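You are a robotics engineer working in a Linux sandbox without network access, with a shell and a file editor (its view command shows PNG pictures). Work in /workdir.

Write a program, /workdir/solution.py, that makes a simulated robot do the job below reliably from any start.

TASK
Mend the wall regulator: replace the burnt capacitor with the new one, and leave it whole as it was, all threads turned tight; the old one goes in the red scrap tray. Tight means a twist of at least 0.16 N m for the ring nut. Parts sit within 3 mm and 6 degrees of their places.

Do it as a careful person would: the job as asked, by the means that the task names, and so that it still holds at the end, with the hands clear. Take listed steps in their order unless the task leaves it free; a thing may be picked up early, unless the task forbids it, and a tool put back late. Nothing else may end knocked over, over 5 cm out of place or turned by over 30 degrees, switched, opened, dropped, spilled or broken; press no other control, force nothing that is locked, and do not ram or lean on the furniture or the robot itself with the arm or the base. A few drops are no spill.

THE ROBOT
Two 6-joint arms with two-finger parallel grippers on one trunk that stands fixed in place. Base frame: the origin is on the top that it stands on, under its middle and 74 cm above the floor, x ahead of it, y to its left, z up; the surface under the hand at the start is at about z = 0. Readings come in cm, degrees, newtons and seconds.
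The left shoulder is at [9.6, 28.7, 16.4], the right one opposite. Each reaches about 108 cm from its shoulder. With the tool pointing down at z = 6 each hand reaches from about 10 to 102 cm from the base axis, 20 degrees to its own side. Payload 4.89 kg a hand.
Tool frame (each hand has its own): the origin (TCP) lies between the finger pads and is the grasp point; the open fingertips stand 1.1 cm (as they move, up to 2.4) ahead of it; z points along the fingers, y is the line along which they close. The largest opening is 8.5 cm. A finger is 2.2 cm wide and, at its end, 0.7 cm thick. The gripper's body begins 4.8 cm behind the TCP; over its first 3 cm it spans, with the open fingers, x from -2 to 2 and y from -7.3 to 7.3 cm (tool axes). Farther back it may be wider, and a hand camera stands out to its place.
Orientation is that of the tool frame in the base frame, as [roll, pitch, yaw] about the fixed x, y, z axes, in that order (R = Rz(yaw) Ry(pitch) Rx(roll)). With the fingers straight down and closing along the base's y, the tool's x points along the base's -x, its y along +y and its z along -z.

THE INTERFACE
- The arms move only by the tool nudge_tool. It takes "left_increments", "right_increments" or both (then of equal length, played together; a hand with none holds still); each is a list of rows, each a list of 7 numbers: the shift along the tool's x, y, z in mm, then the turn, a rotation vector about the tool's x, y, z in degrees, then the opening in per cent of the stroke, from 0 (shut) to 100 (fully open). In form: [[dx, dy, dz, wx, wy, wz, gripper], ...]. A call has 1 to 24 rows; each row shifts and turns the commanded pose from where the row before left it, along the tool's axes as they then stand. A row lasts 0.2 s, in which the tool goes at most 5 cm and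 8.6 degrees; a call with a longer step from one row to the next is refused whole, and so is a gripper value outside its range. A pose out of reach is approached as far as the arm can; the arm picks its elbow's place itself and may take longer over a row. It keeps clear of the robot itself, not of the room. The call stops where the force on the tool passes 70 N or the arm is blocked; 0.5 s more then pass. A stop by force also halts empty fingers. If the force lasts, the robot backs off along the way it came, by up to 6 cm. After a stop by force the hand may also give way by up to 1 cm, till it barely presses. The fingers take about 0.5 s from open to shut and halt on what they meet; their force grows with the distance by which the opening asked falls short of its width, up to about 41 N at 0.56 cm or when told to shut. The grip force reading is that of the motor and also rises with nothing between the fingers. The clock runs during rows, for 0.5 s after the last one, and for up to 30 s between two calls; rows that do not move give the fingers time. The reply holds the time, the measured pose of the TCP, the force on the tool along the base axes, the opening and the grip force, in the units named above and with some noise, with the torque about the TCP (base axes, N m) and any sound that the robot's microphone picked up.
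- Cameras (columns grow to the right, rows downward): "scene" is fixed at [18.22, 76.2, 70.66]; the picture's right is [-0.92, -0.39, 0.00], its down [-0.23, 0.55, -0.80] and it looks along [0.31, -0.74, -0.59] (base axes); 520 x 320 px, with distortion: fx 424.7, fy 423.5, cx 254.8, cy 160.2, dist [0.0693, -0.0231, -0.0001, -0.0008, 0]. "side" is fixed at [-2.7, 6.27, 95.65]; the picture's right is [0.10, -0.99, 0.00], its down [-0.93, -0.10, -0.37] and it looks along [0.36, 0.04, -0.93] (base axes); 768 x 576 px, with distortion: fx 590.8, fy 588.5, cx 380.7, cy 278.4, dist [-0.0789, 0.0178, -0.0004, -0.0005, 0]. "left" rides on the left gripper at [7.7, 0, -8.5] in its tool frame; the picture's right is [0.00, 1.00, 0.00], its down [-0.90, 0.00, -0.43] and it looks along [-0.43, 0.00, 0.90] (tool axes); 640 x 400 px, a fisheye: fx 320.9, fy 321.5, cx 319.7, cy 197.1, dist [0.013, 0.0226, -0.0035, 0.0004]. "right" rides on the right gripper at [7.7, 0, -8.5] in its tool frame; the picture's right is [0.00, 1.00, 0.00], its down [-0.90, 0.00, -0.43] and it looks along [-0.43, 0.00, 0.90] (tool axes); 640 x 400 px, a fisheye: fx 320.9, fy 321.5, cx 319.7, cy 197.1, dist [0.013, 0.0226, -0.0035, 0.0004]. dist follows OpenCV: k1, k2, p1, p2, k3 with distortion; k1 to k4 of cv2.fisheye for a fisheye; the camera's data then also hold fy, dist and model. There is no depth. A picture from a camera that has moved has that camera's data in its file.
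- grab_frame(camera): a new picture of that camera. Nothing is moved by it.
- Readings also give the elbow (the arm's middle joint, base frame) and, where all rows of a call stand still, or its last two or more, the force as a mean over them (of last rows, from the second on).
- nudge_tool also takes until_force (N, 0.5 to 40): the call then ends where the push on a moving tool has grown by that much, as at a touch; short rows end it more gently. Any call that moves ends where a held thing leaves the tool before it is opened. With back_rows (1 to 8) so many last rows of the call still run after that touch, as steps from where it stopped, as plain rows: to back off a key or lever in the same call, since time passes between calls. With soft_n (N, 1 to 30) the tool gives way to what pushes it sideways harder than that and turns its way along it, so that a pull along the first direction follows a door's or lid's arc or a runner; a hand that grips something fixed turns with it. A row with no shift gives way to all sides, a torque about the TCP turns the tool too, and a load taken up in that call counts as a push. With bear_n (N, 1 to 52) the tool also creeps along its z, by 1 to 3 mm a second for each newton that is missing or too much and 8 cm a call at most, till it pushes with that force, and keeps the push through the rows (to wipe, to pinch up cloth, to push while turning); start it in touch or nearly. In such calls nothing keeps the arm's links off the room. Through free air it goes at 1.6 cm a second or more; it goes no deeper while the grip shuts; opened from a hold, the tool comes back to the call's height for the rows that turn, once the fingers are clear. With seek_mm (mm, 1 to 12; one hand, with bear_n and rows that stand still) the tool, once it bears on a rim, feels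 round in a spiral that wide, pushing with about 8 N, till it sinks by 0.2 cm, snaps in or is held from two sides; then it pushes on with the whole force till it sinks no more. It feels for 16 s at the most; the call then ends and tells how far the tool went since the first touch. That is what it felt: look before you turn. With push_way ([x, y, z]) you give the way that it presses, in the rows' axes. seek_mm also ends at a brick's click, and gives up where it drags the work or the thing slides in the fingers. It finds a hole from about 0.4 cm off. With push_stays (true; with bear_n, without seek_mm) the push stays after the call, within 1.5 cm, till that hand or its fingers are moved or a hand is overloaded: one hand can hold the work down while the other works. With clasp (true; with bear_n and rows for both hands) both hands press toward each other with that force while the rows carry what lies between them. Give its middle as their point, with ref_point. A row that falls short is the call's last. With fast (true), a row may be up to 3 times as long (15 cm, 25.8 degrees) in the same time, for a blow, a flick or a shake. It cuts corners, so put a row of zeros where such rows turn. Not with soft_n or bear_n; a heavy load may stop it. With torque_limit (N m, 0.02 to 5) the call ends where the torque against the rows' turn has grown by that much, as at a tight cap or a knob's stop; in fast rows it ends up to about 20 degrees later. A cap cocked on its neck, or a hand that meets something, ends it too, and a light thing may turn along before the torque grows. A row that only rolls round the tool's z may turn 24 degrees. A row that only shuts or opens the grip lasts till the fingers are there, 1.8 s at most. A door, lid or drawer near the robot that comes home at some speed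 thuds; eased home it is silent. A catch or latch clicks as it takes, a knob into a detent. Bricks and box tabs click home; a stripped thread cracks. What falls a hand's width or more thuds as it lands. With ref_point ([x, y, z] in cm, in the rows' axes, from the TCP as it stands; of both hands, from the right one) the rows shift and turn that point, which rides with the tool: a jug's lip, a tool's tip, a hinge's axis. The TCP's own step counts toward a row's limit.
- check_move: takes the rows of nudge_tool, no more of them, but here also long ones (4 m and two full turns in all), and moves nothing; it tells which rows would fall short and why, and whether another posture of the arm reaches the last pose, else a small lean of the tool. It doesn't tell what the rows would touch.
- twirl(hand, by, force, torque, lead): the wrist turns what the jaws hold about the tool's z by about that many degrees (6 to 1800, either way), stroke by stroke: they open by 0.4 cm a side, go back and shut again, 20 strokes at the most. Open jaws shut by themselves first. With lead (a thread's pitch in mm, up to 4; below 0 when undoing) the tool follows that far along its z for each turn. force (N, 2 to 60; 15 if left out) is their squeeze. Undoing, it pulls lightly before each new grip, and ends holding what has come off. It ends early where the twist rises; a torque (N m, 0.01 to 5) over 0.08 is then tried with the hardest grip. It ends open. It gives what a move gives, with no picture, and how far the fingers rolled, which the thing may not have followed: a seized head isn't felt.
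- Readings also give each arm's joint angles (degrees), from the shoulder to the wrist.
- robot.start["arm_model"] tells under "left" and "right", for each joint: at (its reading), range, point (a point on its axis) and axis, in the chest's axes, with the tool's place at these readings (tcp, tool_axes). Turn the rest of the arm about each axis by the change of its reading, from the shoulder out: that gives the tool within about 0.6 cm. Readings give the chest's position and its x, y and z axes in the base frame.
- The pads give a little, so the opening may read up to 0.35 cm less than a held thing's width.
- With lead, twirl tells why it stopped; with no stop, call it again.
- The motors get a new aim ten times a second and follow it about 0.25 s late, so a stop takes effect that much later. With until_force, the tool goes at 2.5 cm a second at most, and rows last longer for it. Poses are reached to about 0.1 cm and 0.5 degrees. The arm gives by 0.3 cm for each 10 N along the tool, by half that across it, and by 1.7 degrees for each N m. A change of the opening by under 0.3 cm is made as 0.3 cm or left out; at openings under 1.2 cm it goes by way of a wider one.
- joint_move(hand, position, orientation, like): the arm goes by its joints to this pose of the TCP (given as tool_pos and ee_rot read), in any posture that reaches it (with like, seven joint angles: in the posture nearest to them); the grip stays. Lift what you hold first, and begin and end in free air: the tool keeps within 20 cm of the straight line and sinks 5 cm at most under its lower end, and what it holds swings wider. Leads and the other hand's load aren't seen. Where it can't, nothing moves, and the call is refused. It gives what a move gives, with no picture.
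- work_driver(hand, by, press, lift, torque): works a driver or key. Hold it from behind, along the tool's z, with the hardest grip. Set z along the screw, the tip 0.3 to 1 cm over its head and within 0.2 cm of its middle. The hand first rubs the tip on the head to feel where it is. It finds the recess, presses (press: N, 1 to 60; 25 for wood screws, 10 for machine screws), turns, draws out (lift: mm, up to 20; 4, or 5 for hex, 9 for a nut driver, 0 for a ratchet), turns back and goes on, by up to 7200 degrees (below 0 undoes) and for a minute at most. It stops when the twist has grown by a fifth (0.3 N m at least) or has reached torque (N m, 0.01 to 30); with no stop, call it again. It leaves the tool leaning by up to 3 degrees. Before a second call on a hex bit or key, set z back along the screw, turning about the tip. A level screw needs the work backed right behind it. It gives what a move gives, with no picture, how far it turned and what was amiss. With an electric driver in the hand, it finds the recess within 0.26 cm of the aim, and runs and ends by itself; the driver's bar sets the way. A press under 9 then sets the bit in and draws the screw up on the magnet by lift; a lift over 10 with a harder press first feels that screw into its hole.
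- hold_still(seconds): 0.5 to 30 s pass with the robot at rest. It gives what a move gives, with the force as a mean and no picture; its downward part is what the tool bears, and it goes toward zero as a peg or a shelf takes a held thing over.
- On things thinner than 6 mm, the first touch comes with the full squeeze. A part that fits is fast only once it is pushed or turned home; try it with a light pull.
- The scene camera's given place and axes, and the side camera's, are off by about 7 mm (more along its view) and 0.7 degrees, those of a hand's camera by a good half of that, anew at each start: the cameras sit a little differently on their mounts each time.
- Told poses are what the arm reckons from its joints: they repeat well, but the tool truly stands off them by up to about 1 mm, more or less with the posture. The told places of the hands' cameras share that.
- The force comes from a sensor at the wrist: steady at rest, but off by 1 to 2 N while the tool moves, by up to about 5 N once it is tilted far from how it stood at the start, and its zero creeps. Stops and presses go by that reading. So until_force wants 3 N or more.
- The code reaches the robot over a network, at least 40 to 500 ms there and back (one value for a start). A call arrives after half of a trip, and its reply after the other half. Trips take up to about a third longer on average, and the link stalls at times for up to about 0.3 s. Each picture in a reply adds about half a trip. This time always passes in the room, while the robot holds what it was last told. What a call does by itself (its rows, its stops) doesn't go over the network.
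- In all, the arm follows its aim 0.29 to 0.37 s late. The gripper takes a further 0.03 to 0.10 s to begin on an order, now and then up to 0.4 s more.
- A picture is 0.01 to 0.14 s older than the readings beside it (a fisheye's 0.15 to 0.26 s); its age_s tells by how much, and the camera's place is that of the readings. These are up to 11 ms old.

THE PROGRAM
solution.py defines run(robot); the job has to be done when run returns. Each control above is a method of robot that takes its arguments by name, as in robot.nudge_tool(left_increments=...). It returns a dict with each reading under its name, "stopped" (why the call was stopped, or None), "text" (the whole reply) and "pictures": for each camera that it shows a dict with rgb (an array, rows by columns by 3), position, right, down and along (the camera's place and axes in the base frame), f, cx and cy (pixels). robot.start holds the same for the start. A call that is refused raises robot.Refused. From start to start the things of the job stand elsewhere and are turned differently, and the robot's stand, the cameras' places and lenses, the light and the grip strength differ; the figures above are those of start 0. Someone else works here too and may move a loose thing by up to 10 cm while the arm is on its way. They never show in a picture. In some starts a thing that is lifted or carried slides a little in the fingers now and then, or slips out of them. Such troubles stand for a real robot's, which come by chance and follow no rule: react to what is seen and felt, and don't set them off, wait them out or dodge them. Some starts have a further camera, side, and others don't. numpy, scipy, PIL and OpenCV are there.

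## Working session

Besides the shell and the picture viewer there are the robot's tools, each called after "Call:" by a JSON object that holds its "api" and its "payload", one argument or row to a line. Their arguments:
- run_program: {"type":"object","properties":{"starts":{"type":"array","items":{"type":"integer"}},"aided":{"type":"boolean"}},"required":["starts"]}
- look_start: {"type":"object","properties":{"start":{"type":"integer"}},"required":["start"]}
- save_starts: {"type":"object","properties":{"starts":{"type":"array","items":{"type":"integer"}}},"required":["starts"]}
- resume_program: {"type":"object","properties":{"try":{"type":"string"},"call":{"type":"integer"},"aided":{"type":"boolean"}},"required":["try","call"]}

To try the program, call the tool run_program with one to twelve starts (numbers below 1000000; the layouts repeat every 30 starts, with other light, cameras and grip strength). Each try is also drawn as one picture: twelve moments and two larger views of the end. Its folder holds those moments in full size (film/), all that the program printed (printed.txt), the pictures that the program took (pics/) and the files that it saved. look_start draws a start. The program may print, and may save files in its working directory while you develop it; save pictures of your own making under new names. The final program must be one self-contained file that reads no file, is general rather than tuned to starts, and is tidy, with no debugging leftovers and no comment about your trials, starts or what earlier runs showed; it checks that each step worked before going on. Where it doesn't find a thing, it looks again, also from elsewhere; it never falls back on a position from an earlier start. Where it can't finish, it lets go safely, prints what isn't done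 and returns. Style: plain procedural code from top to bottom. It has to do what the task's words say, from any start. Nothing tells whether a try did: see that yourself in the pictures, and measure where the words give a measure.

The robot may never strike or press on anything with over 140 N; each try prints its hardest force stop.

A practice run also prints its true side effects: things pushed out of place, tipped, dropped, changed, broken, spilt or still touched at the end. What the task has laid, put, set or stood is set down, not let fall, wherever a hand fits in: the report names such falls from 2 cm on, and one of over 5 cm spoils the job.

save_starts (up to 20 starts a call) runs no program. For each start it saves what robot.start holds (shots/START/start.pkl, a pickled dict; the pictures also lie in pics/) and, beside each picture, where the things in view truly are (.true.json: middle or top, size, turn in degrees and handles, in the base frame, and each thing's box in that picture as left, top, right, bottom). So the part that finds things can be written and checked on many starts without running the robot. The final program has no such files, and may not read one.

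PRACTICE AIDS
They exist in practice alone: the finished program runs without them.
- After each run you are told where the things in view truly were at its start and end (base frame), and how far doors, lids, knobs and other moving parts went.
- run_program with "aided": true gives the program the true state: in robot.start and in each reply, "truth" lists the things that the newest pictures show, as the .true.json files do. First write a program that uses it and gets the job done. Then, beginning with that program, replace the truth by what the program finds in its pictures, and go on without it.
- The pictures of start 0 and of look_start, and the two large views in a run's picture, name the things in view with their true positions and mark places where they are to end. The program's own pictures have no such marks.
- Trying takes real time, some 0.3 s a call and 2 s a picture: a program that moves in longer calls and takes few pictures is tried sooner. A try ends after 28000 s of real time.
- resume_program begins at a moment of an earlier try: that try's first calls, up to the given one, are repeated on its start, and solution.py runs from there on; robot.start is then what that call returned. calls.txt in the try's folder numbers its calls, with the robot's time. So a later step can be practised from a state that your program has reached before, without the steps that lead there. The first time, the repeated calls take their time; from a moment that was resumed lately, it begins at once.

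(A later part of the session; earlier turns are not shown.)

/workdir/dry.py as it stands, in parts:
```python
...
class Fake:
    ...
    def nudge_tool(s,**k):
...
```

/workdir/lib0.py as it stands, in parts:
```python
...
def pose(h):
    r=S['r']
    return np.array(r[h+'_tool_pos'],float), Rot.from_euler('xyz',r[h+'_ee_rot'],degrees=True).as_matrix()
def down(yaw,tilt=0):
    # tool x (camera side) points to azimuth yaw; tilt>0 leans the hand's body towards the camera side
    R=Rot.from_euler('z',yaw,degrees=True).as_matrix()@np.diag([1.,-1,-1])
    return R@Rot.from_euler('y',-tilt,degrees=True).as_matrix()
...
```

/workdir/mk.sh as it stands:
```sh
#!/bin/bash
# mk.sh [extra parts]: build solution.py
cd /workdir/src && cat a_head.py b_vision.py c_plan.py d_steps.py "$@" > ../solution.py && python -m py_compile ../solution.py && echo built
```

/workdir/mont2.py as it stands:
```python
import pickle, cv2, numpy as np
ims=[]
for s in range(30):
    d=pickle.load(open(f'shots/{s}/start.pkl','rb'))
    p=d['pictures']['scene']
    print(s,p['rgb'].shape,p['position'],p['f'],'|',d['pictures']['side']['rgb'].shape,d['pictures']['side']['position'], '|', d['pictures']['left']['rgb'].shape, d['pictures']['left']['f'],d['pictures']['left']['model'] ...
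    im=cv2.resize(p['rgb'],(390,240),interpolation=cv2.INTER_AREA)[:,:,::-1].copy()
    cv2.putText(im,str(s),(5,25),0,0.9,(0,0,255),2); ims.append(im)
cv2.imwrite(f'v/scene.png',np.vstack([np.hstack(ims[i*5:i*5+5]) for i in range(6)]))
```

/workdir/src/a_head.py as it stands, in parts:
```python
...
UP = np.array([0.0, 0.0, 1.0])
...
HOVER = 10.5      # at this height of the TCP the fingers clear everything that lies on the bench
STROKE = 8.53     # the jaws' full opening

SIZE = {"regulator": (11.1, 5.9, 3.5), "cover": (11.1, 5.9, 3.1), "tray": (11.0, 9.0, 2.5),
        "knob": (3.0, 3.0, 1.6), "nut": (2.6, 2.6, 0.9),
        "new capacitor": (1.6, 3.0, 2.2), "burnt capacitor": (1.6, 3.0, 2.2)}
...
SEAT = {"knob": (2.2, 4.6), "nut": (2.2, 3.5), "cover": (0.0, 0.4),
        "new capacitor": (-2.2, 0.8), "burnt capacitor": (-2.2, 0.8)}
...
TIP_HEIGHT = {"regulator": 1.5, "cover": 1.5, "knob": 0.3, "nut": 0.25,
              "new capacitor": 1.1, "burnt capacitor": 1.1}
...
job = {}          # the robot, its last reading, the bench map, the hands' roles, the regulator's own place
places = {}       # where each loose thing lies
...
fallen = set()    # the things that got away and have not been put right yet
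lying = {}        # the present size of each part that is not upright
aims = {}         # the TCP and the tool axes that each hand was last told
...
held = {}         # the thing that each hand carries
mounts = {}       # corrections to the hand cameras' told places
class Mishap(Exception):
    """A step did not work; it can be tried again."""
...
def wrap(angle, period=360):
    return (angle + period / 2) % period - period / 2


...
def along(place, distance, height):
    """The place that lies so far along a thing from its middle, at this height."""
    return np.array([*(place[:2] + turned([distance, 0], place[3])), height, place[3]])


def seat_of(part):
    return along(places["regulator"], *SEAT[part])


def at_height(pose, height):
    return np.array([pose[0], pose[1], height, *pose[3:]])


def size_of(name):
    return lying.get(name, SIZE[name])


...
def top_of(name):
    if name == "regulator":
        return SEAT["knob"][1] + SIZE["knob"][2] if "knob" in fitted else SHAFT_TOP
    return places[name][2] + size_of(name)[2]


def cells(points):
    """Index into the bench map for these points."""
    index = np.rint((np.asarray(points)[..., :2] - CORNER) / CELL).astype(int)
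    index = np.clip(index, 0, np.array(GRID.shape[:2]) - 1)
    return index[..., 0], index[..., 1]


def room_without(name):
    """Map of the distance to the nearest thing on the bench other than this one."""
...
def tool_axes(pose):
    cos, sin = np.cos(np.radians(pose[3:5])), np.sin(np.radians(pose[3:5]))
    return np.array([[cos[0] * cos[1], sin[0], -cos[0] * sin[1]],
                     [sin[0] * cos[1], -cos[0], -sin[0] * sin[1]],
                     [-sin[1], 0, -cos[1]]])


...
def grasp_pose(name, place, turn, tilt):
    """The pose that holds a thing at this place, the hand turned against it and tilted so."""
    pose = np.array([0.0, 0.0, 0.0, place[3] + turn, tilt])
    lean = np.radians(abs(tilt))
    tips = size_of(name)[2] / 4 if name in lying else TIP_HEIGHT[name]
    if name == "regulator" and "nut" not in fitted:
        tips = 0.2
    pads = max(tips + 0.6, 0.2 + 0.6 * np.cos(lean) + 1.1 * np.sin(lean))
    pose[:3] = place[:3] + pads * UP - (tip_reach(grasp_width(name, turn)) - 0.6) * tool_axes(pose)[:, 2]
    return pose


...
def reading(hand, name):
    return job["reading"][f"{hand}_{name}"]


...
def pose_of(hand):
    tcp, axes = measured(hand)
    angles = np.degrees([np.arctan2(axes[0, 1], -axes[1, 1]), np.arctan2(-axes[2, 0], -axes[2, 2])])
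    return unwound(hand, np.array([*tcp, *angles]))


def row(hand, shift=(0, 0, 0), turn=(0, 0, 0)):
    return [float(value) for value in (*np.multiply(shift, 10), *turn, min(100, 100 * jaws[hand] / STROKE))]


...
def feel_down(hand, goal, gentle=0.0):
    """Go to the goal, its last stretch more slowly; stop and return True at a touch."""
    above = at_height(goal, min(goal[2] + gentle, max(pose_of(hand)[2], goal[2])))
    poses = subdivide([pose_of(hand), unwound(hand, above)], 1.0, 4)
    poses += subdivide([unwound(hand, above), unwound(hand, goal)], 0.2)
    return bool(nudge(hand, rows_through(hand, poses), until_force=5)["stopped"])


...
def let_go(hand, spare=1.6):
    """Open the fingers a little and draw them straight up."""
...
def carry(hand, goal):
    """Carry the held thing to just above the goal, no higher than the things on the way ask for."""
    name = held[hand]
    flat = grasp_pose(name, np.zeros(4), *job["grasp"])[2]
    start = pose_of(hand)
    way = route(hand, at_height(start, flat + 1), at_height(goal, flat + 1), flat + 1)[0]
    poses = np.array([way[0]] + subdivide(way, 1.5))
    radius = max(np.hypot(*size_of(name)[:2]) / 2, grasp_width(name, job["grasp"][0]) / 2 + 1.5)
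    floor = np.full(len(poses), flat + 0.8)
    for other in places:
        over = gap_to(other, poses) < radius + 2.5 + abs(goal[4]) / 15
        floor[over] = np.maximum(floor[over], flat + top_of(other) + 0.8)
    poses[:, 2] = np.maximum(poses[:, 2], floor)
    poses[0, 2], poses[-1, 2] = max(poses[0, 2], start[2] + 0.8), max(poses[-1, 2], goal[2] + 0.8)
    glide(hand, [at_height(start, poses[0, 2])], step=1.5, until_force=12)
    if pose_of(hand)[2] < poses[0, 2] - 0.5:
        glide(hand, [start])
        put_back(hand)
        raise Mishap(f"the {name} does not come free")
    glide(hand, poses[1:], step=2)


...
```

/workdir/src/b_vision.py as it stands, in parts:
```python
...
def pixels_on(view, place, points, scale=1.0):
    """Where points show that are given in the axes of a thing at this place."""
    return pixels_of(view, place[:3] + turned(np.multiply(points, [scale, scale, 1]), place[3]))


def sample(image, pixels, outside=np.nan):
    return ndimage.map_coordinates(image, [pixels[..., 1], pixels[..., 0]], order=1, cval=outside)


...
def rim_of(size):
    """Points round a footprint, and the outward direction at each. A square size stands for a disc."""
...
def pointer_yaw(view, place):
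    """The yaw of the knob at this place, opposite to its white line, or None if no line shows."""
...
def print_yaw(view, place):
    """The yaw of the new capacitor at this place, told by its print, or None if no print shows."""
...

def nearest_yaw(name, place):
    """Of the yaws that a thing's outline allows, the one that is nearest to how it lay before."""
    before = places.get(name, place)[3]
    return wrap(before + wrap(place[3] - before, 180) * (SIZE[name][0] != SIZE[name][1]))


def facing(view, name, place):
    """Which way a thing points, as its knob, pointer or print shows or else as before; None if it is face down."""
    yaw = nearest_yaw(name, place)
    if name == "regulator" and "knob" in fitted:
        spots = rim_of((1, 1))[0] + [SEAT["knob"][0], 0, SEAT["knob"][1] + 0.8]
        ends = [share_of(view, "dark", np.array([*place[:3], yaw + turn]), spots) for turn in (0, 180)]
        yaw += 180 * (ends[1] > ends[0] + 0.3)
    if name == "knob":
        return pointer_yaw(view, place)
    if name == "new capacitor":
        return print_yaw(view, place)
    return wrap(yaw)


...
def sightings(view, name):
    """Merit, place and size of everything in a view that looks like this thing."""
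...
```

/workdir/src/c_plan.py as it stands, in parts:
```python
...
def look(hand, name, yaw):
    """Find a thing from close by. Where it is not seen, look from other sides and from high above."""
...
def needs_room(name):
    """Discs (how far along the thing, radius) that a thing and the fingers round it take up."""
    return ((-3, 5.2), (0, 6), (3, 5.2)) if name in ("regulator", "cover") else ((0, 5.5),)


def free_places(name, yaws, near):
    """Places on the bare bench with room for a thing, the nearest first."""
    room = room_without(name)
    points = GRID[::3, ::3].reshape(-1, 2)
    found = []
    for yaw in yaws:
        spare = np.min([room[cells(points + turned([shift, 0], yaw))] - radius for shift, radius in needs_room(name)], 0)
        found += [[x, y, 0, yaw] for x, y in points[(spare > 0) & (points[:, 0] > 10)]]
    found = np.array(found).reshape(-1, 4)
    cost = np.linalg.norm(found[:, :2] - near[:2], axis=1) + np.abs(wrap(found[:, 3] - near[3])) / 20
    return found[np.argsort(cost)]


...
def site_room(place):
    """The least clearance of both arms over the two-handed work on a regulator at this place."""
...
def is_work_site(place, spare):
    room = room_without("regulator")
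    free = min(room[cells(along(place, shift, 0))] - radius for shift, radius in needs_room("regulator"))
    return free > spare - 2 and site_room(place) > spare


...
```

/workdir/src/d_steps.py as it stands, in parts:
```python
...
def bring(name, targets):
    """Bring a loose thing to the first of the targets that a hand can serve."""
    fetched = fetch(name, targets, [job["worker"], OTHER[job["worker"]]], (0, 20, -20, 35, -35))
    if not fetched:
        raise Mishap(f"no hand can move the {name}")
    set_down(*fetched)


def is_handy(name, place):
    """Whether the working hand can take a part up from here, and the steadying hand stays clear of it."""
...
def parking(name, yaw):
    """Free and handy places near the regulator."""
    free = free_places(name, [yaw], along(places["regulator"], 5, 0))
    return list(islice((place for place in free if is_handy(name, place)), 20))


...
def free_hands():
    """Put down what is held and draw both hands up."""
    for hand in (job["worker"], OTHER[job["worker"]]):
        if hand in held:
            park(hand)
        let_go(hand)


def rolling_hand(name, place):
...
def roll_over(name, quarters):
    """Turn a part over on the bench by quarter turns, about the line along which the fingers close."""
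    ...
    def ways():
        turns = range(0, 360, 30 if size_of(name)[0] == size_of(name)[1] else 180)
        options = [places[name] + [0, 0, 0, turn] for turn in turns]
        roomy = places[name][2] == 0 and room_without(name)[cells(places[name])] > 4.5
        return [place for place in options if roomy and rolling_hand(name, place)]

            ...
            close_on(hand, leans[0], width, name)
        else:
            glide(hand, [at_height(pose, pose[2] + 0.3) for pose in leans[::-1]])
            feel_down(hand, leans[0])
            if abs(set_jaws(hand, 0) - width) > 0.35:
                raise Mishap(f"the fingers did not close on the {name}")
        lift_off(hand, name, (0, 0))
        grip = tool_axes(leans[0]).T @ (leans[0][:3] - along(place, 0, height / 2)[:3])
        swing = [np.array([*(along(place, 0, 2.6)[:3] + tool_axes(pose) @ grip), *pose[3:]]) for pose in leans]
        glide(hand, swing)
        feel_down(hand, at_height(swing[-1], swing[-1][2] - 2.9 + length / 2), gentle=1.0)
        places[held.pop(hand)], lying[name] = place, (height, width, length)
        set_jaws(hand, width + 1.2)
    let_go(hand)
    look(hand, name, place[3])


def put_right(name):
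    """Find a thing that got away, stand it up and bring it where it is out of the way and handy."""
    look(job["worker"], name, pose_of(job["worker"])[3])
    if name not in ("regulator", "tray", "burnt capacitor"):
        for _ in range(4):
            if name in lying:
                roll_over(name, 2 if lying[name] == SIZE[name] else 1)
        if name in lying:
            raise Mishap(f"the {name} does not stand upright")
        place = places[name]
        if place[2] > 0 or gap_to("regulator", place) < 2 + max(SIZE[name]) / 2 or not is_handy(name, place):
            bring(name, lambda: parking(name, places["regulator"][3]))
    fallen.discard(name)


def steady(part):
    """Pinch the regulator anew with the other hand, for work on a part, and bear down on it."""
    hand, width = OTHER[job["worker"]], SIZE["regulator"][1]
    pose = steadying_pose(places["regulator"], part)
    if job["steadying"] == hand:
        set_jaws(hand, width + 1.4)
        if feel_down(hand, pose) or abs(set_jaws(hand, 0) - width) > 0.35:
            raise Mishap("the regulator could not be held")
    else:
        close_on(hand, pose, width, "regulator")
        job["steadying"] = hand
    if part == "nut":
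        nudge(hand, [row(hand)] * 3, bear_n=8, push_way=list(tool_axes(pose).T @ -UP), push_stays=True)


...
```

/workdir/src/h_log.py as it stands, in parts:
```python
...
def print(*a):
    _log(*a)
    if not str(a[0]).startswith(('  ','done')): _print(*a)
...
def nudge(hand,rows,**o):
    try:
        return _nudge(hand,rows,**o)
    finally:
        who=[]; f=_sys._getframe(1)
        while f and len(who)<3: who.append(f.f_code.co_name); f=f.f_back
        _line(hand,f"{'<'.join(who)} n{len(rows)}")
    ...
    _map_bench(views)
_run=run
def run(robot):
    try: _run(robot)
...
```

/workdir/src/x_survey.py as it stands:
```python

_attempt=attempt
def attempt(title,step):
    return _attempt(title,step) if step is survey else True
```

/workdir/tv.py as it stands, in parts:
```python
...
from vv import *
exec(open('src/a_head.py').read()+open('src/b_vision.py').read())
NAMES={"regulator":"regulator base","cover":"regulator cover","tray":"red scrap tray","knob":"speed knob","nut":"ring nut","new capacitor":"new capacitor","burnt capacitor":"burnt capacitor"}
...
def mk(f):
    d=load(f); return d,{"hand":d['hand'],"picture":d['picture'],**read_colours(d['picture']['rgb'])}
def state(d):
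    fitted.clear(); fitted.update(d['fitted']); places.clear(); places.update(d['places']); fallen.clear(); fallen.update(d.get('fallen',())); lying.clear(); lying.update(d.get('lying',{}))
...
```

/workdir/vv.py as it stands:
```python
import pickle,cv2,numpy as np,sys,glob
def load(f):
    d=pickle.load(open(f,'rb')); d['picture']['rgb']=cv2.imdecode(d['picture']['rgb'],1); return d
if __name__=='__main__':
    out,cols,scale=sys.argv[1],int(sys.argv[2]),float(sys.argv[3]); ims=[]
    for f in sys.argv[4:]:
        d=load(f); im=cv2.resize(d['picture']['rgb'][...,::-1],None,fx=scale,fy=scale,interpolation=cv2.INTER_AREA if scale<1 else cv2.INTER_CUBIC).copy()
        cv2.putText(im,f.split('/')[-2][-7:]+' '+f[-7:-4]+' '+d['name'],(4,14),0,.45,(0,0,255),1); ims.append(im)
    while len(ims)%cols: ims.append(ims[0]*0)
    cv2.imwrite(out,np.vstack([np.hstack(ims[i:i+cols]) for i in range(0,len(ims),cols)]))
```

```bash
cd /workdir && grep -n -B14 -A14 'did not close' runs/031_start70/log.txt | cut -c1-190; for r in 63 70 64 29; do echo == $r; grep -e twirl -e skew -e mount -e 'NOT SEEN' runs/031_start$r/log.txt | cut -c1-100; done
```

```text
123-      t276 l set_jaws<close_on<take n1 [7.2, 9.14, 3.55, 68.3, 0.0] F [-0.8, -0.6, 1.2] Tz 0.01 w 1.6 44.3  
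124-      t277 l glide<carry<set_down n1 [7.25, 9.12, 4.6, 68.3, 0.0] F [-0.5, -1.0, -0.4] Tz -0.01 w 1.6 44.1  
125-      t284 l glide<carry<set_down n27 [33.56, -16.99, 4.57, 134.2, 0.2] F [-0.6, -0.1, 0.8] Tz 0.03 w 1.6 43.7  
126-      t286 l feel_down<set_down<bring n8 [33.5, -17.03, 3.53, 134.1, 0.1] F [-0.4, -0.9, 2.1] Tz 0.01 w 1.6 43.7 STOP stopped in row 8 (left hand): the force on the tool changed by as mu
127-      t287 l set_jaws<let_go<set_down n1 [33.5, -17.03, 3.52, 134.1, -0.0] F [-0.3, -0.7, 1.4] Tz 0.02 w 3.16 0.0  
128-      t288 l glide<let_go<set_down n4 [33.55, -17.04, 10.49, 134.1, 0.1] F [-0.7, -1.3, -0.1] Tz -0.01 w 3.16 0.1  
129-      t292 l glide<rest<make_way_for n15 [46.2, 28.6, 46.04, 179.9, -0.2] F [-0.7, -1.2, 0.6] Tz 0.01 w 3.16 0.0  
130-      t296 r glide<view_from<look n16 [22.02, 12.93, 10.49, 224.2, -0.0] F [0.5, -0.3, -0.8] Tz 0.0 w 8.51 0.0  
131-   view 17 regulator [20.3, 11.15, 0.0, -136.04]  
132-      t299 r glide<view_from<look n10 [35.26, -15.18, 10.48, 224.1, 0.1] F [0.1, 0.1, -0.7] Tz -0.01 w 8.51 0.0  
133-   view 18 new capacitor [33.68, -17.26, 0.0, -135.89]  
134-      t301 r glide<travel<close_on n2 [33.64, -17.16, 10.46, 224.2, 0.2] F [0.4, -0.3, -0.7] Tz -0.02 w 5.04 0.1  
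135-      t304 r feel_down<close_on<take n7 [33.63, -17.22, 3.46, 224.1, 0.1] F [0.2, -0.1, -0.1] Tz -0.01 w 5.04 0.0  
136-      t306 r set_jaws<close_on<take n1 [33.63, -17.22, 3.46, 224.1, 0.1] F [0.3, -0.1, 0.1] Tz -0.01 w 0.0 35.0  
137:seat the new capacitor: the fingers did not close on the new capacitor
138-      t307 r set_jaws<let_go<free_hands n1 [33.63, -17.22, 3.46, 224.1, 0.1] F [0.2, 0.1, 0.1] Tz -0.01 w 1.6 0.0  
139-      t308 r glide<let_go<free_hands n4 [33.58, -17.19, 10.45, 224.1, 0.1] F [0.3, -0.5, -0.8] Tz -0.02 w 1.6 0.1  
140-      t311 r glide<view_from<look n11 [22.04, 12.92, 10.51, 224.1, 0.1] F [0.1, -0.7, -0.1] Tz -0.02 w 8.51 0.0  
141-   view 19 regulator [20.25, 11.17, 0.0, -136.02]  
142-      t314 r glide<view_from<look n9 [35.45, -15.55, 10.47, 224.1, 0.1] F [0.1, -0.4, -0.4] Tz 0.0 w 8.51 0.0  
143-   view 20 new capacitor [30.34, -21.61, 0.0, -133.82]  
144-      t317 r glide<view_from<look n5 [32.09, -19.84, 10.48, 224.1, 0.1] F [0.9, 0.1, -0.6] Tz -0.01 w 8.51 0.2  
145-   view 21 new capacitor [30.37, -21.6, 0.0, -134.14]  
146-      t319 r glide<travel<close_on n2 [30.3, -21.57, 10.51, 225.6, 0.2] F [0.1, -0.3, -1.0] Tz 0.0 w 5.04 0.1  
147-      t322 r feel_down<close_on<take n8 [30.34, -21.61, 3.51, 225.6, -0.0] F [0.8, -0.1, -0.2] Tz -0.01 w 5.04 0.1  
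148-      t324 r set_jaws<close_on<take n1 [30.34, -21.61, 3.51, 226.1, 0.1] F [0.8, -0.2, 0.0] Tz 0.0 w 3.0 43.8  
149-      t325 r glide<carry<insert n1 [30.33, -21.63, 4.46, 226.1, 0.1] F [0.0, 0.3, -0.9] Tz -0.02 w 3.0 43.6  
150-      t331 r glide<carry<insert n26 [21.79, 12.62, 9.88, 224.0, -0.2] F [0.2, -0.5, -0.6] Tz 0.01 w 3.0 44.1  
151-      t335 r feel_down<insert<fit_part n15 [21.82, 12.73, 4.84, 224.0, 0.3] F [0.2, -0.1, -0.5] Tz 0.01 w 3.0 43.8 STOP stopped in row 13 (right hand): the force on the tool changed by a
== 63
   mount {'left': [-0.3, 0.23, 0.26, -0.2, 0.09, 0.03]} [ 27.76 -18.75   0.   135.26]
      t501 l twirl rolled 168.0 raised 0.06 [26.19, -17.33, 6.24, 52.3, 0.1] F [0.1, -0.1, 0.3] Tz -
      t526 l twirl rolled 123.0 raised 0.01 [26.14, -17.28, 6.1, 129.9, 0.1] F [0.2, 0.2, -0.1] Tz 0
      t548 l twirl rolled 29.0 raised -0.00 [26.16, -17.23, 6.27, 205.8, 0.1] F [-0.8, 0.2, -0.2] Tz
      t568 l twirl rolled 0.0 raised -0.00 [26.16, -17.31, 6.19, 218.3, -0.1] F [-0.3, 0.2, 0.4] Tz 
      t587 l twirl rolled 1.0 raised -0.00 [26.12, -17.33, 6.21, 219.5, -0.2] F [-0.1, -0.1, -0.4] T
   skew -0.8012513831617412
   skew -0.8262940416885272
== 70
   mount {'right': [-0.06, -0.39, -0.03, -0.18, 0.39, 0.35]} [  20.07   11.48    0.   -135.55]
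      t517 r twirl rolled 168.0 raised 0.06 [18.93, 9.62, 6.22, 139.4, 0.1] F [0.4, -0.7, -1.2] Tz -
      t542 r twirl rolled 123.0 raised 0.01 [18.98, 9.52, 6.16, 218.4, 0.3] F [0.4, 0.0, -1.3] Tz -0
      t562 r twirl rolled 19.0 raised 0.00 [18.97, 9.48, 6.16, 271.8, 0.2] F [0.4, 0.1, -0.8] Tz 0.0
      t581 r twirl rolled 8.0 raised -0.00 [18.98, 9.48, 6.17, 292.4, -0.2] F [0.3, -0.4, -1.1] Tz -
      t601 r twirl rolled 6.0 raised -0.00 [18.91, 9.45, 6.17, 297.9, 0.1] F [0.3, -0.4, -0.8] Tz -0
   skew -0.03053188131519846
   skew -0.4797351266194312
== 64
   mount {'left': [0.08, 0.38, 0.37, -0.01, -0.19, 0.07]} [23.07  3.86  0.   59.41]
      t420 l twirl rolled 168.0 raised 0.06 [24.46, 5.63, 6.31, 95.4, -0.0] F [-0.6, -0.2, 0.2] Tz -
      t443 l twirl rolled 108.0 raised 0.02 [24.45, 5.57, 6.26, 50.5, 0.2] F [-0.6, -0.4, 0.1] Tz 0.
      t465 l twirl rolled 42.0 raised -0.00 [24.56, 5.44, 6.26, 141.8, -0.1] F [-0.6, -0.5, 0.4] Tz 
      t484 l twirl rolled 1.0 raised -0.00 [24.53, 5.41, 6.24, 139.7, -0.1] F [-0.7, -0.3, 0.0] Tz 0
      t502 l twirl rolled 1.0 raised -0.00 [24.54, 5.49, 6.23, 137.8, -0.0] F [-0.8, -0.2, 0.0] Tz 0
   skew 0.7339785248386761
   skew 0.6700240410246181
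== 29
   mount {'right': [0.05, 0.03, 0.16, -0.08, 0.38, -0.08]} [ 27.52  -1.     0.   -83.47]
      t499 r twirl rolled 168.0 raised 0.06 [28.0, -3.0, 6.36, 191.8, -0.2] F [0.1, 0.3, -0.1] Tz 0.
      t519 r twirl rolled 168.0 raised -0.01 [28.14, -3.04, 6.19, 191.6, -0.0] F [0.0, -0.1, 0.6] Tz
      t547 r twirl rolled 119.0 raised -0.06 [28.17, -3.01, 6.18, 257.89, -1.5] F [0.4, -0.1, 0.2] T
      t573 r twirl rolled 40.0 raised -0.08 [28.24, -2.96, 6.2, 347.6, 0.0] F [0.6, -0.4, 0.1] Tz 0.
      t596 r twirl rolled 0.0 raised -0.08 [28.34, -3.12, 6.14, 344.9, 0.3] F [0.4, 0.3, 0.2] Tz 0.0
      t619 r twirl rolled 15.0 raised -0.08 [28.27, -3.15, 6.22, 340.3, 0.8] F [0.1, 0.0, -0.3] Tz 0
      t642 r twirl rolled 5.0 raised -0.08 [28.25, -3.19, 6.2, 347.41, 0.8] F [0.1, -0.1, 0.2] Tz -0
      t665 r twirl rolled 7.0 raised -0.09 [28.24, -3.19, 6.21, 346.2, 0.6] F [0.1, 0.2, 0.0] Tz 0.0
   skew -0.5938864932514321
   skew -0.7382224998274296
```

```bash
cd /workdir && grep -e 'view [0-9]* regulator' -e '^done' runs/031_start29/log.txt | cut -c1-100; python mont2.py 2>&1 | head -3; ls runs/031_start29 | head -8; ls runs/031_start29/film
```

```text
   view 1 regulator [27.23, 0.18, 0.0, -83.69]  
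done: find the things
   view 3 regulator [27.68, -1.07, 0.0, -83.71]  
   view 8 regulator [27.5, -1.0, 0.0, -83.48]  
done: pull the knob off
   view 9 regulator [27.64, -1.02, 0.0, -83.41]  
done: undo the ring nut
   view 10 regulator [27.7, -1.0, 0.0, -83.64]  
done: lift the cover off
   view 12 regulator [27.77, -1.01, 0.0, -83.67]  
done: put the burnt capacitor in the tray
   view 14 regulator [27.82, -0.96, 0.0, -83.96]  
done: seat the new capacitor
   view 16 regulator [27.8, -0.92, 0.0, -83.87]  
done: put the cover on
   view 18 regulator [27.91, -0.84, 0.0, -83.82]  
   view 19 regulator [27.96, -0.9, 0.0, -84.05]  
done: tighten the ring nut
   view 21 regulator [28.08, -0.94, 0.0, -84.26]  
   view 23 regulator [28.15, -1.0, 0.0, -84.0]  
   view 24 regulator [28.22, -0.93, 0.0, -83.87]  
done: push the knob on
done: put the regulator back
done: make sure of the scrap
done: draw the hands clear
0 (320, 520, 3) [18.22 76.2  70.66] 424.7 | (576, 768, 3) [-2.7   6.27 95.65] | (400, 640, 3) 320.9 fisheye 320.9 [6.0, 42.0, 0.0] [6.0, -42.0, 0.0]
1 (320, 520, 3) [ 27.24 -70.58  62.16] 393.1 | (576, 768, 3) [ -3.64   1.35 101.48] | (400, 640, 3) 320.9 fisheye 320.9 [6.0, 42.0, 0.0] [6.0, -42.0, 0.0]
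2 (320, 520, 3) [ 31.89 -37.1   86.01] 424.7 | (576, 768, 3) [-8.42 87.09 51.68] | (400, 640, 3) 320.9 fisheye 320.9 [6.0, 42.0, 0.0] [6.0, -42.0, 0.0]
calls.txt
film
film.png
log.txt
pics
printed.txt
solution.py
view001.pkl
00_0s.png
01_25s.png
02_64s.png
03_90s.png
04_117s.png
05_170s.png
06_212s.png
07_303s.png
08_381s.png
09_472s.png
10_665s.png
11_728s.png
```

```bash
cd /workdir && head -5 runs/031_start29/calls.txt | cut -c1-200; python - <<'E'
p='src/a_head.py'; s=open(p).read()
s=s.replace('''        floor[over] = np.maximum(floor[over], flat + top_of(other) + 0.8)
''','''        floor[over] = np.maximum(floor[over], flat + places[other][2] + size_of(other)[2] + 0.8)
    if name != "regulator":
        over = np.linalg.norm(poses[:, :2] - seat_of("knob")[:2], axis=1) < radius + 1.2
        floor[ndimage.binary_dilation(over)] = flat + top_of("regulator") + 0.8
''')
open(p,'w').write(s)
p='src/h_log.py'; s=open(p).read()
s=s.replace('''_run=run
''','''_attempt=attempt
_STATE=dict(places=places,fitted=fitted,fallen=fallen,lying=lying,aims=aims,jaws=jaws,held=held,mounts=mounts)
_RESUME=None
def attempt(title,step):
    _H['k']=_H.get('k',0)+1
    if _RESUME and _H['k']<=_RESUME['k']:
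        if _H['k']==_RESUME['k']:
            job.update(_RESUME['job'])
            for k,v in _STATE.items(): v.clear(); v.update(_RESUME[k])
            job['reading']=job['robot'].hold_still(seconds=0.5)
        return True
    if _H['k']>_H.get('last',99): return True
    ok=_attempt(title,step)
    j={k:v for k,v in job.items() if k not in('robot','reading')}; j['tall']=j['tall'].astype(np.float16)
    _pickle.dump(dict(_STATE,job=j,k=_H['k'],t=job['reading']['time_s']),open(f"state{_H['k']:02d}.pkl",'wb'))
    return ok
_run=run
''')
open(p,'w').write(s)
E
cat > src/x_drop.py <<'E'

# ================================================================ harness: injected drops
_DROPS={}; _COUNT={}
_glide=glide
def glide(hand,corners,step=4.5,settle=0,**o):
    if _sys._getframe(1).f_code.co_name=='carry' and step==2 and hand in held:
        name=held[hand]; _COUNT[name]=_COUNT.get(name,0)+1; d=_DROPS.get((name,_COUNT[name]))
        if d:
            k=max(1,int(len(corners)*d.get('at',.5))); _glide(hand,corners[:k],step=2)
            p=pose_of(hand)
            if d.get('up') or d.get('tilt'): _glide(hand,[p+[0,0,d.get('up',0),0,0],p+[0,0,d.get('up',0),0,d.get('tilt',0)]],step=2)
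            print('INJECTED drop of',name,np.round(pose_of(hand),1))
            job['robot'].nudge_tool(**{hand+'_increments':[[0,0,0,0,0,0,min(100,(reading(hand,'gripper_width')+2)*100/STROKE)]]})
            if d.get('high',1): job['robot'].nudge_tool(**{hand+'_increments':[[0,0,-30,0,0,0,min(100,(reading(hand,'gripper_width')+2)*100/STROKE)]]}); aims[hand]=(aims[hand][0]-3*aims[hand][1][:,2],aims[hand][1])
            nudge(hand,[row(hand)])
    return _glide(hand,corners,step,settle,**o)
E
cat > res.py <<'E'
# res.py RUN STEP: append a resume state to solution.py and tell the call number
import sys,pickle,base64,zlib,re
run,k=sys.argv[1],int(sys.argv[2]); raw=open(f'runs/{run}/state{k:02d}.pkl','rb').read(); t=pickle.loads(raw)['t']
open('solution.py','a').write(f"\nimport base64,zlib\n_RESUME=_pickle.loads(zlib.decompress(base64.b64decode({base64.b64encode(zlib.compress(raw))!r})))\n")
print('time',t); print(''.join(l[:110].rstrip()+'\n' for l in open(f'runs/{run}/calls.txt') if any(abs(float(x)-t)<1.3 for x in re.findall(r'([\d.]+) s',l[:60])[:1])))
E
export OMP_NUM_THREADS=1; python dry.py 0 3 10 -v
```

```text
1 1.9 s nudge_tool
2 4.5 s nudge_tool
3 5.0 s check_move
4 7.5 s nudge_tool
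5 7.9 s grab_frame
0 cpu 2 sim 477 pics 25 least 2.0  r:kno>[18,6,226] r:nut>[16,13,226] r:cov>[16,-5,226] r:bur>[26,-12,-90] r:new r:cov r:nut r:kno 
3 cpu 9 sim 558 pics 30 least 0.7  r:reg>[20,8,-120] r:kno>[12,-8,195] r:nut>[16,-16,240] r:cov>[34,-11,240] r:bur>[23,-5,-92] l:new(90,-20)>[23,-17,-120] r:new r:cov r:nut r:kno r:reg>[15,11,-159] 
10 cpu 8 sim 591 pics 30 least 0.6  l:reg(0,-20)>[20,12,-135] r:kno>[28,2,225] r:nut>[29,-5,225] r:cov>[24,-14,225] r:bur>[17,-4,102] l:new>[34,-17,-135] r:new r:cov r:nut r:kno l:reg(0,-20)>[14,19,-154] 
```

```bash
cd /workdir && ./mk.sh h_log.py x_drop.py && cat >> solution.py <<'E'
_DROPS.update({('knob',1):dict(at=.8,tilt=30),('nut',1):dict(at=.7,up=2,tilt=30),('cover',1):dict(at=.45),('burnt capacitor',1):dict(at=.45,tilt=20),('new capacitor',1):dict(at=.3,up=3,tilt=30)})
_H['last']=6
E
```

```text
built
```

Call:
{"api": "run_program", "payload": {
  "starts": [60],
  "aided": true
}}

```text
start 60: the program ran to its end; ended at 652 s after 333 calls; force stops 0; side effects: none; picture: runs/032_start60/film.png
truly, at the start (base frame, cm): regulator base middle [27.1, 13.0, 2.8], turned -134.0 degrees; new capacitor middle [30.3, -0.6, 1.1], turned -117.0 degrees; regulator cover middle [27.1, 13.0, 1.9], turned -134.0 degrees; ring nut middle [25.5, 11.4, 3.9], turned -134.0 degrees; speed knob middle [25.5, 11.4, 5.4], turned -134.0 degrees; red scrap tray top [26.0, -12.0, 0.4], turned -90.0 degrees; regulator leaflet middle [53.6, 6.0, 13.3], turned -98.0 degrees; scrap tray middle [26.0, -12.0, 1.3], turned -90.0 degrees
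truly, at the end (base frame, cm): regulator base middle [27.3, 13.0, 2.8], turned -134.0 degrees; new capacitor middle [28.9, 14.6, 1.9], turned -134.0 degrees; regulator cover middle [15.2, -5.3, 1.6], turned -133.0 degrees; ring nut middle [15.6, 13.0, 0.5], turned -103.0 degrees; speed knob middle [18.5, 5.5, 0.8], turned -134.0 degrees; burnt capacitor middle [26.0, -12.1, 1.2], turned -52.0 degrees; red scrap tray top [26.0, -12.0, 0.4], turned -90.0 degrees; regulator leaflet middle [53.6, 6.0, 13.3], turned -98.0 degrees; scrap tray middle [26.0, -12.0, 1.3], turned -90.0 degrees
INJECTED drop of knob [ 20.4   6.9   7.1 226.   50.1]
pull the knob off: the knob slipped out of the right hand
INJECTED drop of nut [ 19.9  12.3   9.  310.2  29.9]
undo the ring nut: the nut slipped out of the right hand
INJECTED drop of cover [ 22.4   5.8   9.8 226.5  -0. ]
lift the cover off: the cover slipped out of the right hand
INJECTED drop of burnt capacitor [ 27.4   2.8   7.8 165.6  19.9]
put the burnt capacitor in the tray: the burnt capacitor slipped out of the right hand
INJECTED drop of new capacitor [ 32.7  -2.4   9.8 235.7  30. ]
seat the new capacitor: the new capacitor slipped out of the right hand
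real seconds 669 cpu 44
```

```bash
cd /workdir && grep -e ' view [0-9]' -e '^[a-zA-Z]' -e 'close_on<roll' runs/032_start60/log.txt | cut -c1-150 | tail -n +7
```

```text
INJECTED drop of knob [ 20.4   6.9   7.1 226.   50.1]
pull the knob off: the knob slipped out of the right hand
   view 9 knob [21.29, 7.84, 0.0, -133.72]  ('truth', [21.3, 7.8, 0.8], -134.0, 0)
   view 10 knob [21.19, 7.75, 0.0, -134.02]  ('truth', [21.3, 7.8, 0.8], -134.0, 0)
   view 11 knob NOT SEEN  ('truth', [21.3, 7.8, 0.8], -134.0, 0)
   view 12 knob [21.1, 7.77, 0.0, -134.58]  ('truth', [21.3, 7.8, 0.8], -134.0, 0)
   view 13 knob [21.13, 7.71, 0.0, -134.22]  ('truth', [21.3, 7.8, 0.8], -134.0, 0)
done: pull the knob off
   view 14 regulator [26.99, 12.99, 0.0, -133.87]  ('truth', [27.0, 13.0, 2.8], -134.0, 0)
   view 15 regulator [26.95, 12.98, 0.0, -133.79]  ('truth', [27.0, 13.0, 2.8], -134.0, 0)
INJECTED drop of nut [ 19.9  12.3   9.  310.2  29.9]
undo the ring nut: the nut slipped out of the right hand
   view 16 nut [16.66, 16.29, 0.0, -133.75]  ('truth', [16.7, 16.3, 0.5], -103.0, 0)
   view 17 nut [16.68, 16.3, 0.0, -133.75]  ('truth', [16.7, 16.3, 0.5], -103.0, 0)
   view 18 nut [16.65, 16.27, 0.0, -133.75]  ('truth', [16.7, 16.3, 0.5], -103.0, 0)
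done: undo the ring nut
   view 19 regulator [26.98, 13.02, 0.0, -133.65]  ('truth', [27.0, 13.0, 2.8], -134.0, 0)
INJECTED drop of cover [ 22.4   5.8   9.8 226.5  -0. ]
lift the cover off: the cover slipped out of the right hand
   view 20 cover NOT SEEN  ('truth', [29.2, 4.7, 3.1], -79.0, 168)
   view 21 cover NOT SEEN  ('truth', [29.2, 4.7, 3.1], -79.0, 168)
   view 22 cover [29.37, 3.49, 0.0, -79.1]  ('truth', [29.2, 4.7, 3.1], -79.0, 168)
   view 24 cover NOT SEEN  ('truth', [29.2, 4.7, 3.1], -79.0, 168)
   view 25 cover [29.6, 4.91, 0.0, -78.02]  ('truth', [29.2, 4.7, 3.1], -79.0, 168)
   view 26 cover NOT SEEN  ('truth', [29.2, 4.7, 3.1], -79.0, 168)
   view 27 cover [28.92, 4.81, 0.0, -80.65]  ('truth', [29.2, 4.7, 3.1], -79.0, 168)
   view 28 cover [28.96, 4.92, 0.0, -79.51]  ('truth', [29.2, 4.7, 3.1], -79.0, 168)
   view 29 cover [29.1, 4.92, 0.0, -81.0]  ('truth', [29.2, 4.7, 3.1], -79.0, 168)
done: lift the cover off
   view 30 tray [25.94, -12.04, 0.0, 90.15]  ('truth', [26.0, -12.0, 0.4], -90.0, None)
   view 31 regulator [26.98, 12.97, 0.0, -133.66]  ('truth', [27.1, 13.0, 2.8], -134.0, 0)
INJECTED drop of burnt capacitor [ 27.4   2.8   7.8 165.6  19.9]
put the burnt capacitor in the tray: the burnt capacitor slipped out of the right hand
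   view 32 burnt capacitor [32.22, 2.67, 0.0, 85.75] (2.2, 3.0, 1.6) ('truth', [32.2, 2.7, 0.8], 86.0, 90)
   view 33 burnt capacitor [32.18, 2.68, 0.0, 86.51] (2.2, 3.0, 1.6) ('truth', [32.2, 2.7, 0.8], 86.0, 90)
   view 34 tray [26.01, -12.06, 0.0, 90.14]  ('truth', [26.0, -12.0, 0.4], -90.0, None)
   view 34 burnt capacitor [32.2, 2.76, 0.0, 86.62] (2.2, 3.0, 1.6) ('truth', [32.2, 2.7, 0.8], 86.0, 90)
   view 35 burnt capacitor [32.15, 2.69, 0.0, 86.57] (2.2, 3.0, 1.6) ('truth', [32.2, 2.7, 0.8], 86.0, 90)
   view 36 tray [25.99, -12.05, 0.0, 90.0]  ('truth', [26.0, -12.0, 0.4], -90.0, None)
   view 36 burnt capacitor [26.0, -12.13, 0.4, 90.18] (2.2, 3.0, 1.6) ('truth', [26.0, -12.1, 1.2], -52.0, 90)
done: put the burnt capacitor in the tray
   view 37 regulator [27.06, 12.92, 0.0, -134.13]  ('truth', [27.1, 13.0, 2.8], -134.0, 0)
   view 38 new capacitor [34.29, -9.45, 0.0, -120.79]  ('truth', [34.3, -9.4, 1.1], -121.0, 0)
   view 39 new capacitor [34.29, -9.47, 0.0, -120.42]  ('truth', [34.3, -9.4, 1.1], -121.0, 0)
INJECTED drop of new capacitor [ 32.7  -2.4   9.8 235.7  30. ]
seat the new capacitor: the new capacitor slipped out of the right hand
   view 40 new capacitor [39.11, -2.8, 0.0, 41.5] (2.2, 3.0, 1.6) ('truth', [39.1, -2.9, 0.8], 43.0, 90)
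   view 41 new capacitor [39.07, -2.84, 0.0, 42.29] (2.2, 3.0, 1.6) ('truth', [39.1, -2.9, 0.8], 43.0, 90)
   view 42 new capacitor [39.1, -2.87, 0.0, 41.63] (2.2, 3.0, 1.6) ('truth', [39.1, -2.9, 0.8], 43.0, 90)
   view 43 new capacitor [33.51, -0.47, 0.0, 59.97] (2.2, 3.0, 1.6) ('truth', [33.6, -0.4, 0.8], -121.0, 90)
      t549 l feel_down<close_on<roll_over n9 [32.53, -1.87, 2.42, 59.81, -55.2] F [-2.1, 0.2, 3.7] Tz -0.22 w 4.63 0.1  
      t551 l set_jaws<close_on<roll_over n1 [32.52, -1.87, 2.45, 59.78, -55.1] F [-1.9, 0.1, 4.0] Tz -0.2 w 2.99 50.7  
   view 44 new capacitor [33.35, -0.24, 0.0, 60.07] (1.6, 3.0, 2.2) ('truth', [33.4, -0.4, 1.1], 60.0, 180)
      t572 l feel_down<close_on<roll_over n9 [32.5, -1.66, 2.41, 59.9, -55.1] F [-2.3, 0.3, 4.0] Tz -0.25 w 4.63 0.0  
      t574 l set_jaws<close_on<roll_over n1 [32.5, -1.67, 2.43, 59.9, -55.1] F [-1.9, 0.3, 4.4] Tz -0.21 w 2.99 50.7  
   view 45 new capacitor [33.23, -0.09, 0.0, -119.69]  ('truth', [33.3, -0.3, 1.1], -120.0, 0)
   view 46 regulator [27.05, 12.91, 0.0, -134.16]  ('truth', [27.1, 13.0, 2.8], -134.0, 0)
   view 47 new capacitor [33.25, -0.32, 0.0, -119.58]  ('truth', [33.3, -0.3, 1.1], -120.0, 0)
done: seat the new capacitor
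real seconds 669 cpu 44
```

```bash
cd /workdir && python vv.py v/t.png 3 0.66 runs/032_start60/view0{11,16,20,25,28,30,32,40,44}.pkl
```

```text
(no output)
```

View /workdir/v/t.png

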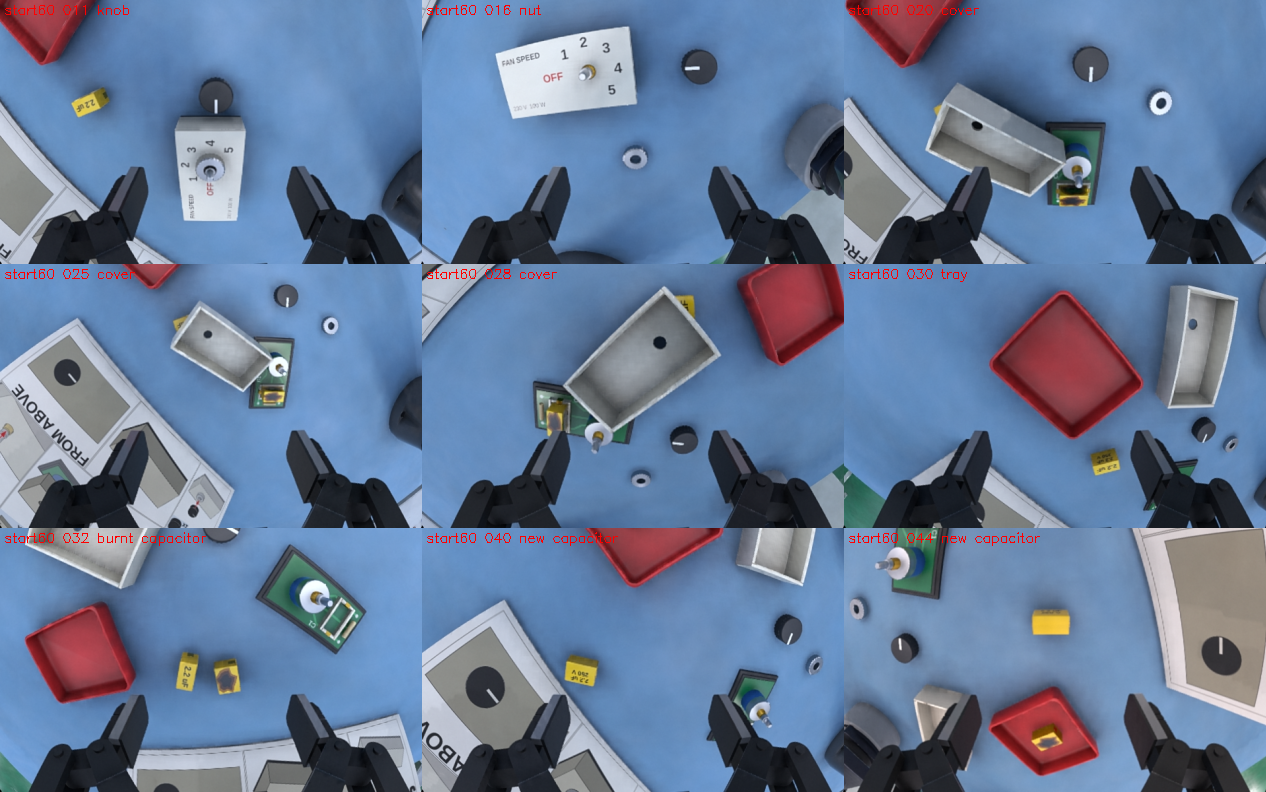

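```bash
cd /workdir && cat > tc.py <<'E'
from tv import *
for f in sorted(glob.glob('runs/0[23][012]_start*/view*.pkl')):
    d=pickle.load(open(f,'rb'))
    if d['name']!='cover': continue
    d,v=mk(f); state(d); mounts.clear(); mounts.update(d.get('mounts',{}))
    S=sorted(sightings(v,'cover'),key=lambda s:-s[0])
    if not S: print(f,'none'); continue
    place=S[0][1].copy(); place[3]=nearest_yaw('cover',place)
    rim,out=rim_of(SIZE['cover']); top=3.1*UP
    L=lambda p: sample(v['pale'][1],pixels_on(v,place,p),0.)
    prof=[np.median(L(rim-i*out+top)) for i in (.05,.1,.15,.3,.6,1)]
    ends=[L(rim_of((.4,.4))[0]+[u,0,3.1]).mean() for u in (2.2,-2.2)]
    print(f[5:],np.round(prof,2),np.round(np.array(ends)/prof[4],2),round(np.percentile(L(rim-.7*out+top),25)/np.percentile(L(rim-.7*out+top),90),2),[round(s[0],2) for s in S])
E
python tc.py
```

```text
020_start0/view018.pkl [1.83 1.83 1.83 1.82 1.81 1.79] [0.09 1.  ] 0.9 [np.float64(0.94), np.float64(0.94)]
022_start1/view017.pkl [1.76 1.76 1.75 1.75 1.74 1.71] [0.03 1.04] 0.89 [np.float64(0.92), np.float64(0.92)]
022_start12/view017.pkl [1.77 1.82 1.81 1.8  1.78 1.74] [0.06 1.03] 0.95 [np.float64(0.98), np.float64(0.98)]
022_start16/view017.pkl [1.17 1.35 1.52 1.68 1.68 1.63] [0.06 0.99] 0.89 [np.float64(0.95), np.float64(0.95)]
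022_start27/view017.pkl [1.52 1.81 1.96 1.98 1.96 1.9 ] [0.03 0.99] 0.93 [np.float64(0.96), np.float64(0.96)]
022_start29/view018.pkl [1.78 1.89 1.91 1.91 1.91 1.85] [0.07 1.02] 0.91 [np.float64(0.99), np.float64(0.99)]
030_start62/view017.pkl [1.7  1.91 1.97 1.96 1.94 1.89] [0.03 1.  ] 0.94 [np.float64(0.98), np.float64(0.98)]
031_start29/view017.pkl [1.68 1.88 1.93 1.92 1.9  1.83] [0.07 1.02] 0.91 [np.float64(0.98), np.float64(0.98)]
031_start63/view020.pkl [1.62 1.82 1.94 1.95 1.92 1.83] [0.04 1.  ] 0.89 [np.float64(0.98), np.float64(0.98)]
031_start64/view018.pkl [1.63 1.79 1.83 1.81 1.78 1.74] [0.05 1.01] 0.87 [np.float64(0.98), np.float64(0.98)]
031_start70/view023.pkl [1.65 1.85 1.93 1.94 1.91 1.87] [0.03 0.99] 0.89 [np.float64(0.98), np.float64(0.98)]
runs/032_start60/view020.pkl none
runs/032_start60/view021.pkl none
032_start60/view022.pkl [1.76 1.71 1.63 1.49 1.35 1.42] [1.11 1.31] 0.83 [np.float64(0.65)]
runs/032_start60/view024.pkl none
032_start60/view025.pkl [1.87 1.83 1.77 1.46 1.23 1.18] [1.29 1.26] 0.72 [np.float64(0.72)]
runs/032_start60/view026.pkl none
032_start60/view027.pkl [1.72 1.59 1.49 1.26 1.17 1.23] [0.73 1.35] 0.76 [np.float64(0.63), np.float64(0.62)]
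032_start60/view028.pkl [1.32 1.3  1.23 1.08 1.04 1.08] [1.04 1.37] 0.75 [np.float64(0.48)]
032_start60/view029.pkl [1.57 1.46 1.4  1.27 1.06 1.07] [1.14 1.29] 0.78 [np.float64(0.52)]
```

```bash
cd /workdir && python - <<'E'
p='src/b_vision.py'; s=open(p).read()
s=s.replace('''def nearest_yaw(name, place):''','''def hole_yaw(view, place):
    """The yaw of the cover at this place, told by its hole, or None if its hollow side is up."""
    def light(spots):
        return np.median(sample(view["pale"][1], pixels_on(view, place, spots + SIZE["cover"][2] * UP), 0.0))

    rim, outward = rim_of(SIZE["cover"])
    if light(rim - 0.6 * outward) < 0.9 * light(rim - 0.1 * outward):
        return None
    hole = rim_of((0.4, 0.4))[0] + [SEAT["nut"][0], 0, 0]
    return wrap(place[3] + 180 * (light(-hole) < light(hole)))


def nearest_yaw(name, place):''')
s=s.replace('''    """Which way a thing points, as its knob, pointer or print shows or else as before; None if it is face down."""
    yaw = nearest_yaw(name, place)
''','''    """Which way a thing points, as its marks show or else as before; None if it is face down."""
    by_marks = {"knob": pointer_yaw, "new capacitor": print_yaw, "cover": hole_yaw}
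    if name in by_marks:
        return by_marks[name](view, place)
    yaw = nearest_yaw(name, place)
''')
s=s.replace('''    if name == "knob":
        return pointer_yaw(view, place)
    if name == "new capacitor":
        return print_yaw(view, place)
''','')
open(p,'w').write(s)

p='src/a_head.py'; s=open(p).read()
s=s.replace('''    tips = size_of(name)[2] / 4 if name in lying else TIP_HEIGHT[name]
''','''    tips = max(lying[name][2] / 4, lying[name][2] - FINGER_DEPTH) if name in lying else TIP_HEIGHT[name]
''').replace('''STROKE = 8.53     # the jaws' full opening
''','''STROKE = 8.53     # the jaws' full opening
FINGER_DEPTH = 4.8
''')
open(p,'w').write(s)

p='src/c_plan.py'; s=open(p).read()
s=s.replace('''def free_places(name, yaws, near):''','''def spare_room(name, place):
    room = room_without(name)
    return min(room[cells(along(place, shift, 0))] - radius for shift, radius in needs_room(name))


def free_places(name, yaws, near):''')
s=s.replace('''    room = room_without("regulator")
    free = min(room[cells(along(place, shift, 0))] - radius for shift, radius in needs_room("regulator"))
    return free > spare - 2 and site_room(place) > spare
''','''    return spare_room("regulator", place) > spare - 2 and site_room(place) > spare
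''')
open(p,'w').write(s)

p='src/d_steps.py'; s=open(p).read()
s=s.replace('''        roomy = places[name][2] == 0 and room_without(name)[cells(places[name])] > 4.5
''','''        roomy = places[name][2] == 0 and spare_room(name, places[name]) > -1
''')
s=s.replace('''        swing = [np.array([*(along(place, 0, 2.6)[:3] + tool_axes(pose) @ grip), *pose[3:]]) for pose in leans]
        glide(hand, swing)
        feel_down(hand, at_height(swing[-1], swing[-1][2] - 2.9 + length / 2), gentle=1.0)
''','''        pivot = along(place, 0, np.hypot(length, height) / 2 + 0.8)[:3]
        swing = [np.array([*(pivot + tool_axes(pose) @ grip), *pose[3:]]) for pose in leans]
        glide(hand, swing)
        feel_down(hand, at_height(swing[-1], swing[-1][2] - pivot[2] + length / 2 - 0.3), gentle=1.0)
''')
s=s.replace('''    let_go(hand)
    look(hand, name, place[3])
''','''    let_go(hand)
''')
i=s.index('def put_right(name):'); j=s.index('def steady(part):')
s=s[:i]+'''def put_right(name):
    """Find a thing that got away; stand a part up and bring it where it is out of the way and handy."""
    hand, parked = job["worker"], name in ("regulator", "tray", "burnt capacitor")
    for _ in range(7):
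        look(hand, name, pose_of(hand)[3])
        place = places[name]
        if name in lying and name != "burnt capacitor":
            roll_over(name, 2 if lying[name] == SIZE[name] else 1)
        elif parked or (place[2] == 0 and spare_room(name, place) > -2 and is_handy(name, place)):
            return fallen.discard(name)
        else:
            bring(name, lambda: parking(name, places["regulator"][3]))
            parked = True
    raise Mishap(f"the {name} does not stand upright")


'''+s[j:]
open(p,'w').write(s)
E
./mk.sh h_log.py x_drop.py && python res.py 032_start60 6 && cat >> solution.py <<'E'
_RESUME['fallen'].add('cover')
_pc=put_cover_on; _once=[]
def put_cover_on():
    for n in ('knob','nut'):
        if n not in _once:
            _once.append(n); look(job['worker'],n,places[n][3]); print('ROLL',n); roll_over(n,1); put_right(n)
    _pc()
E
```

```text
built
time 651.8
333 651.8 s nudge_tool
```

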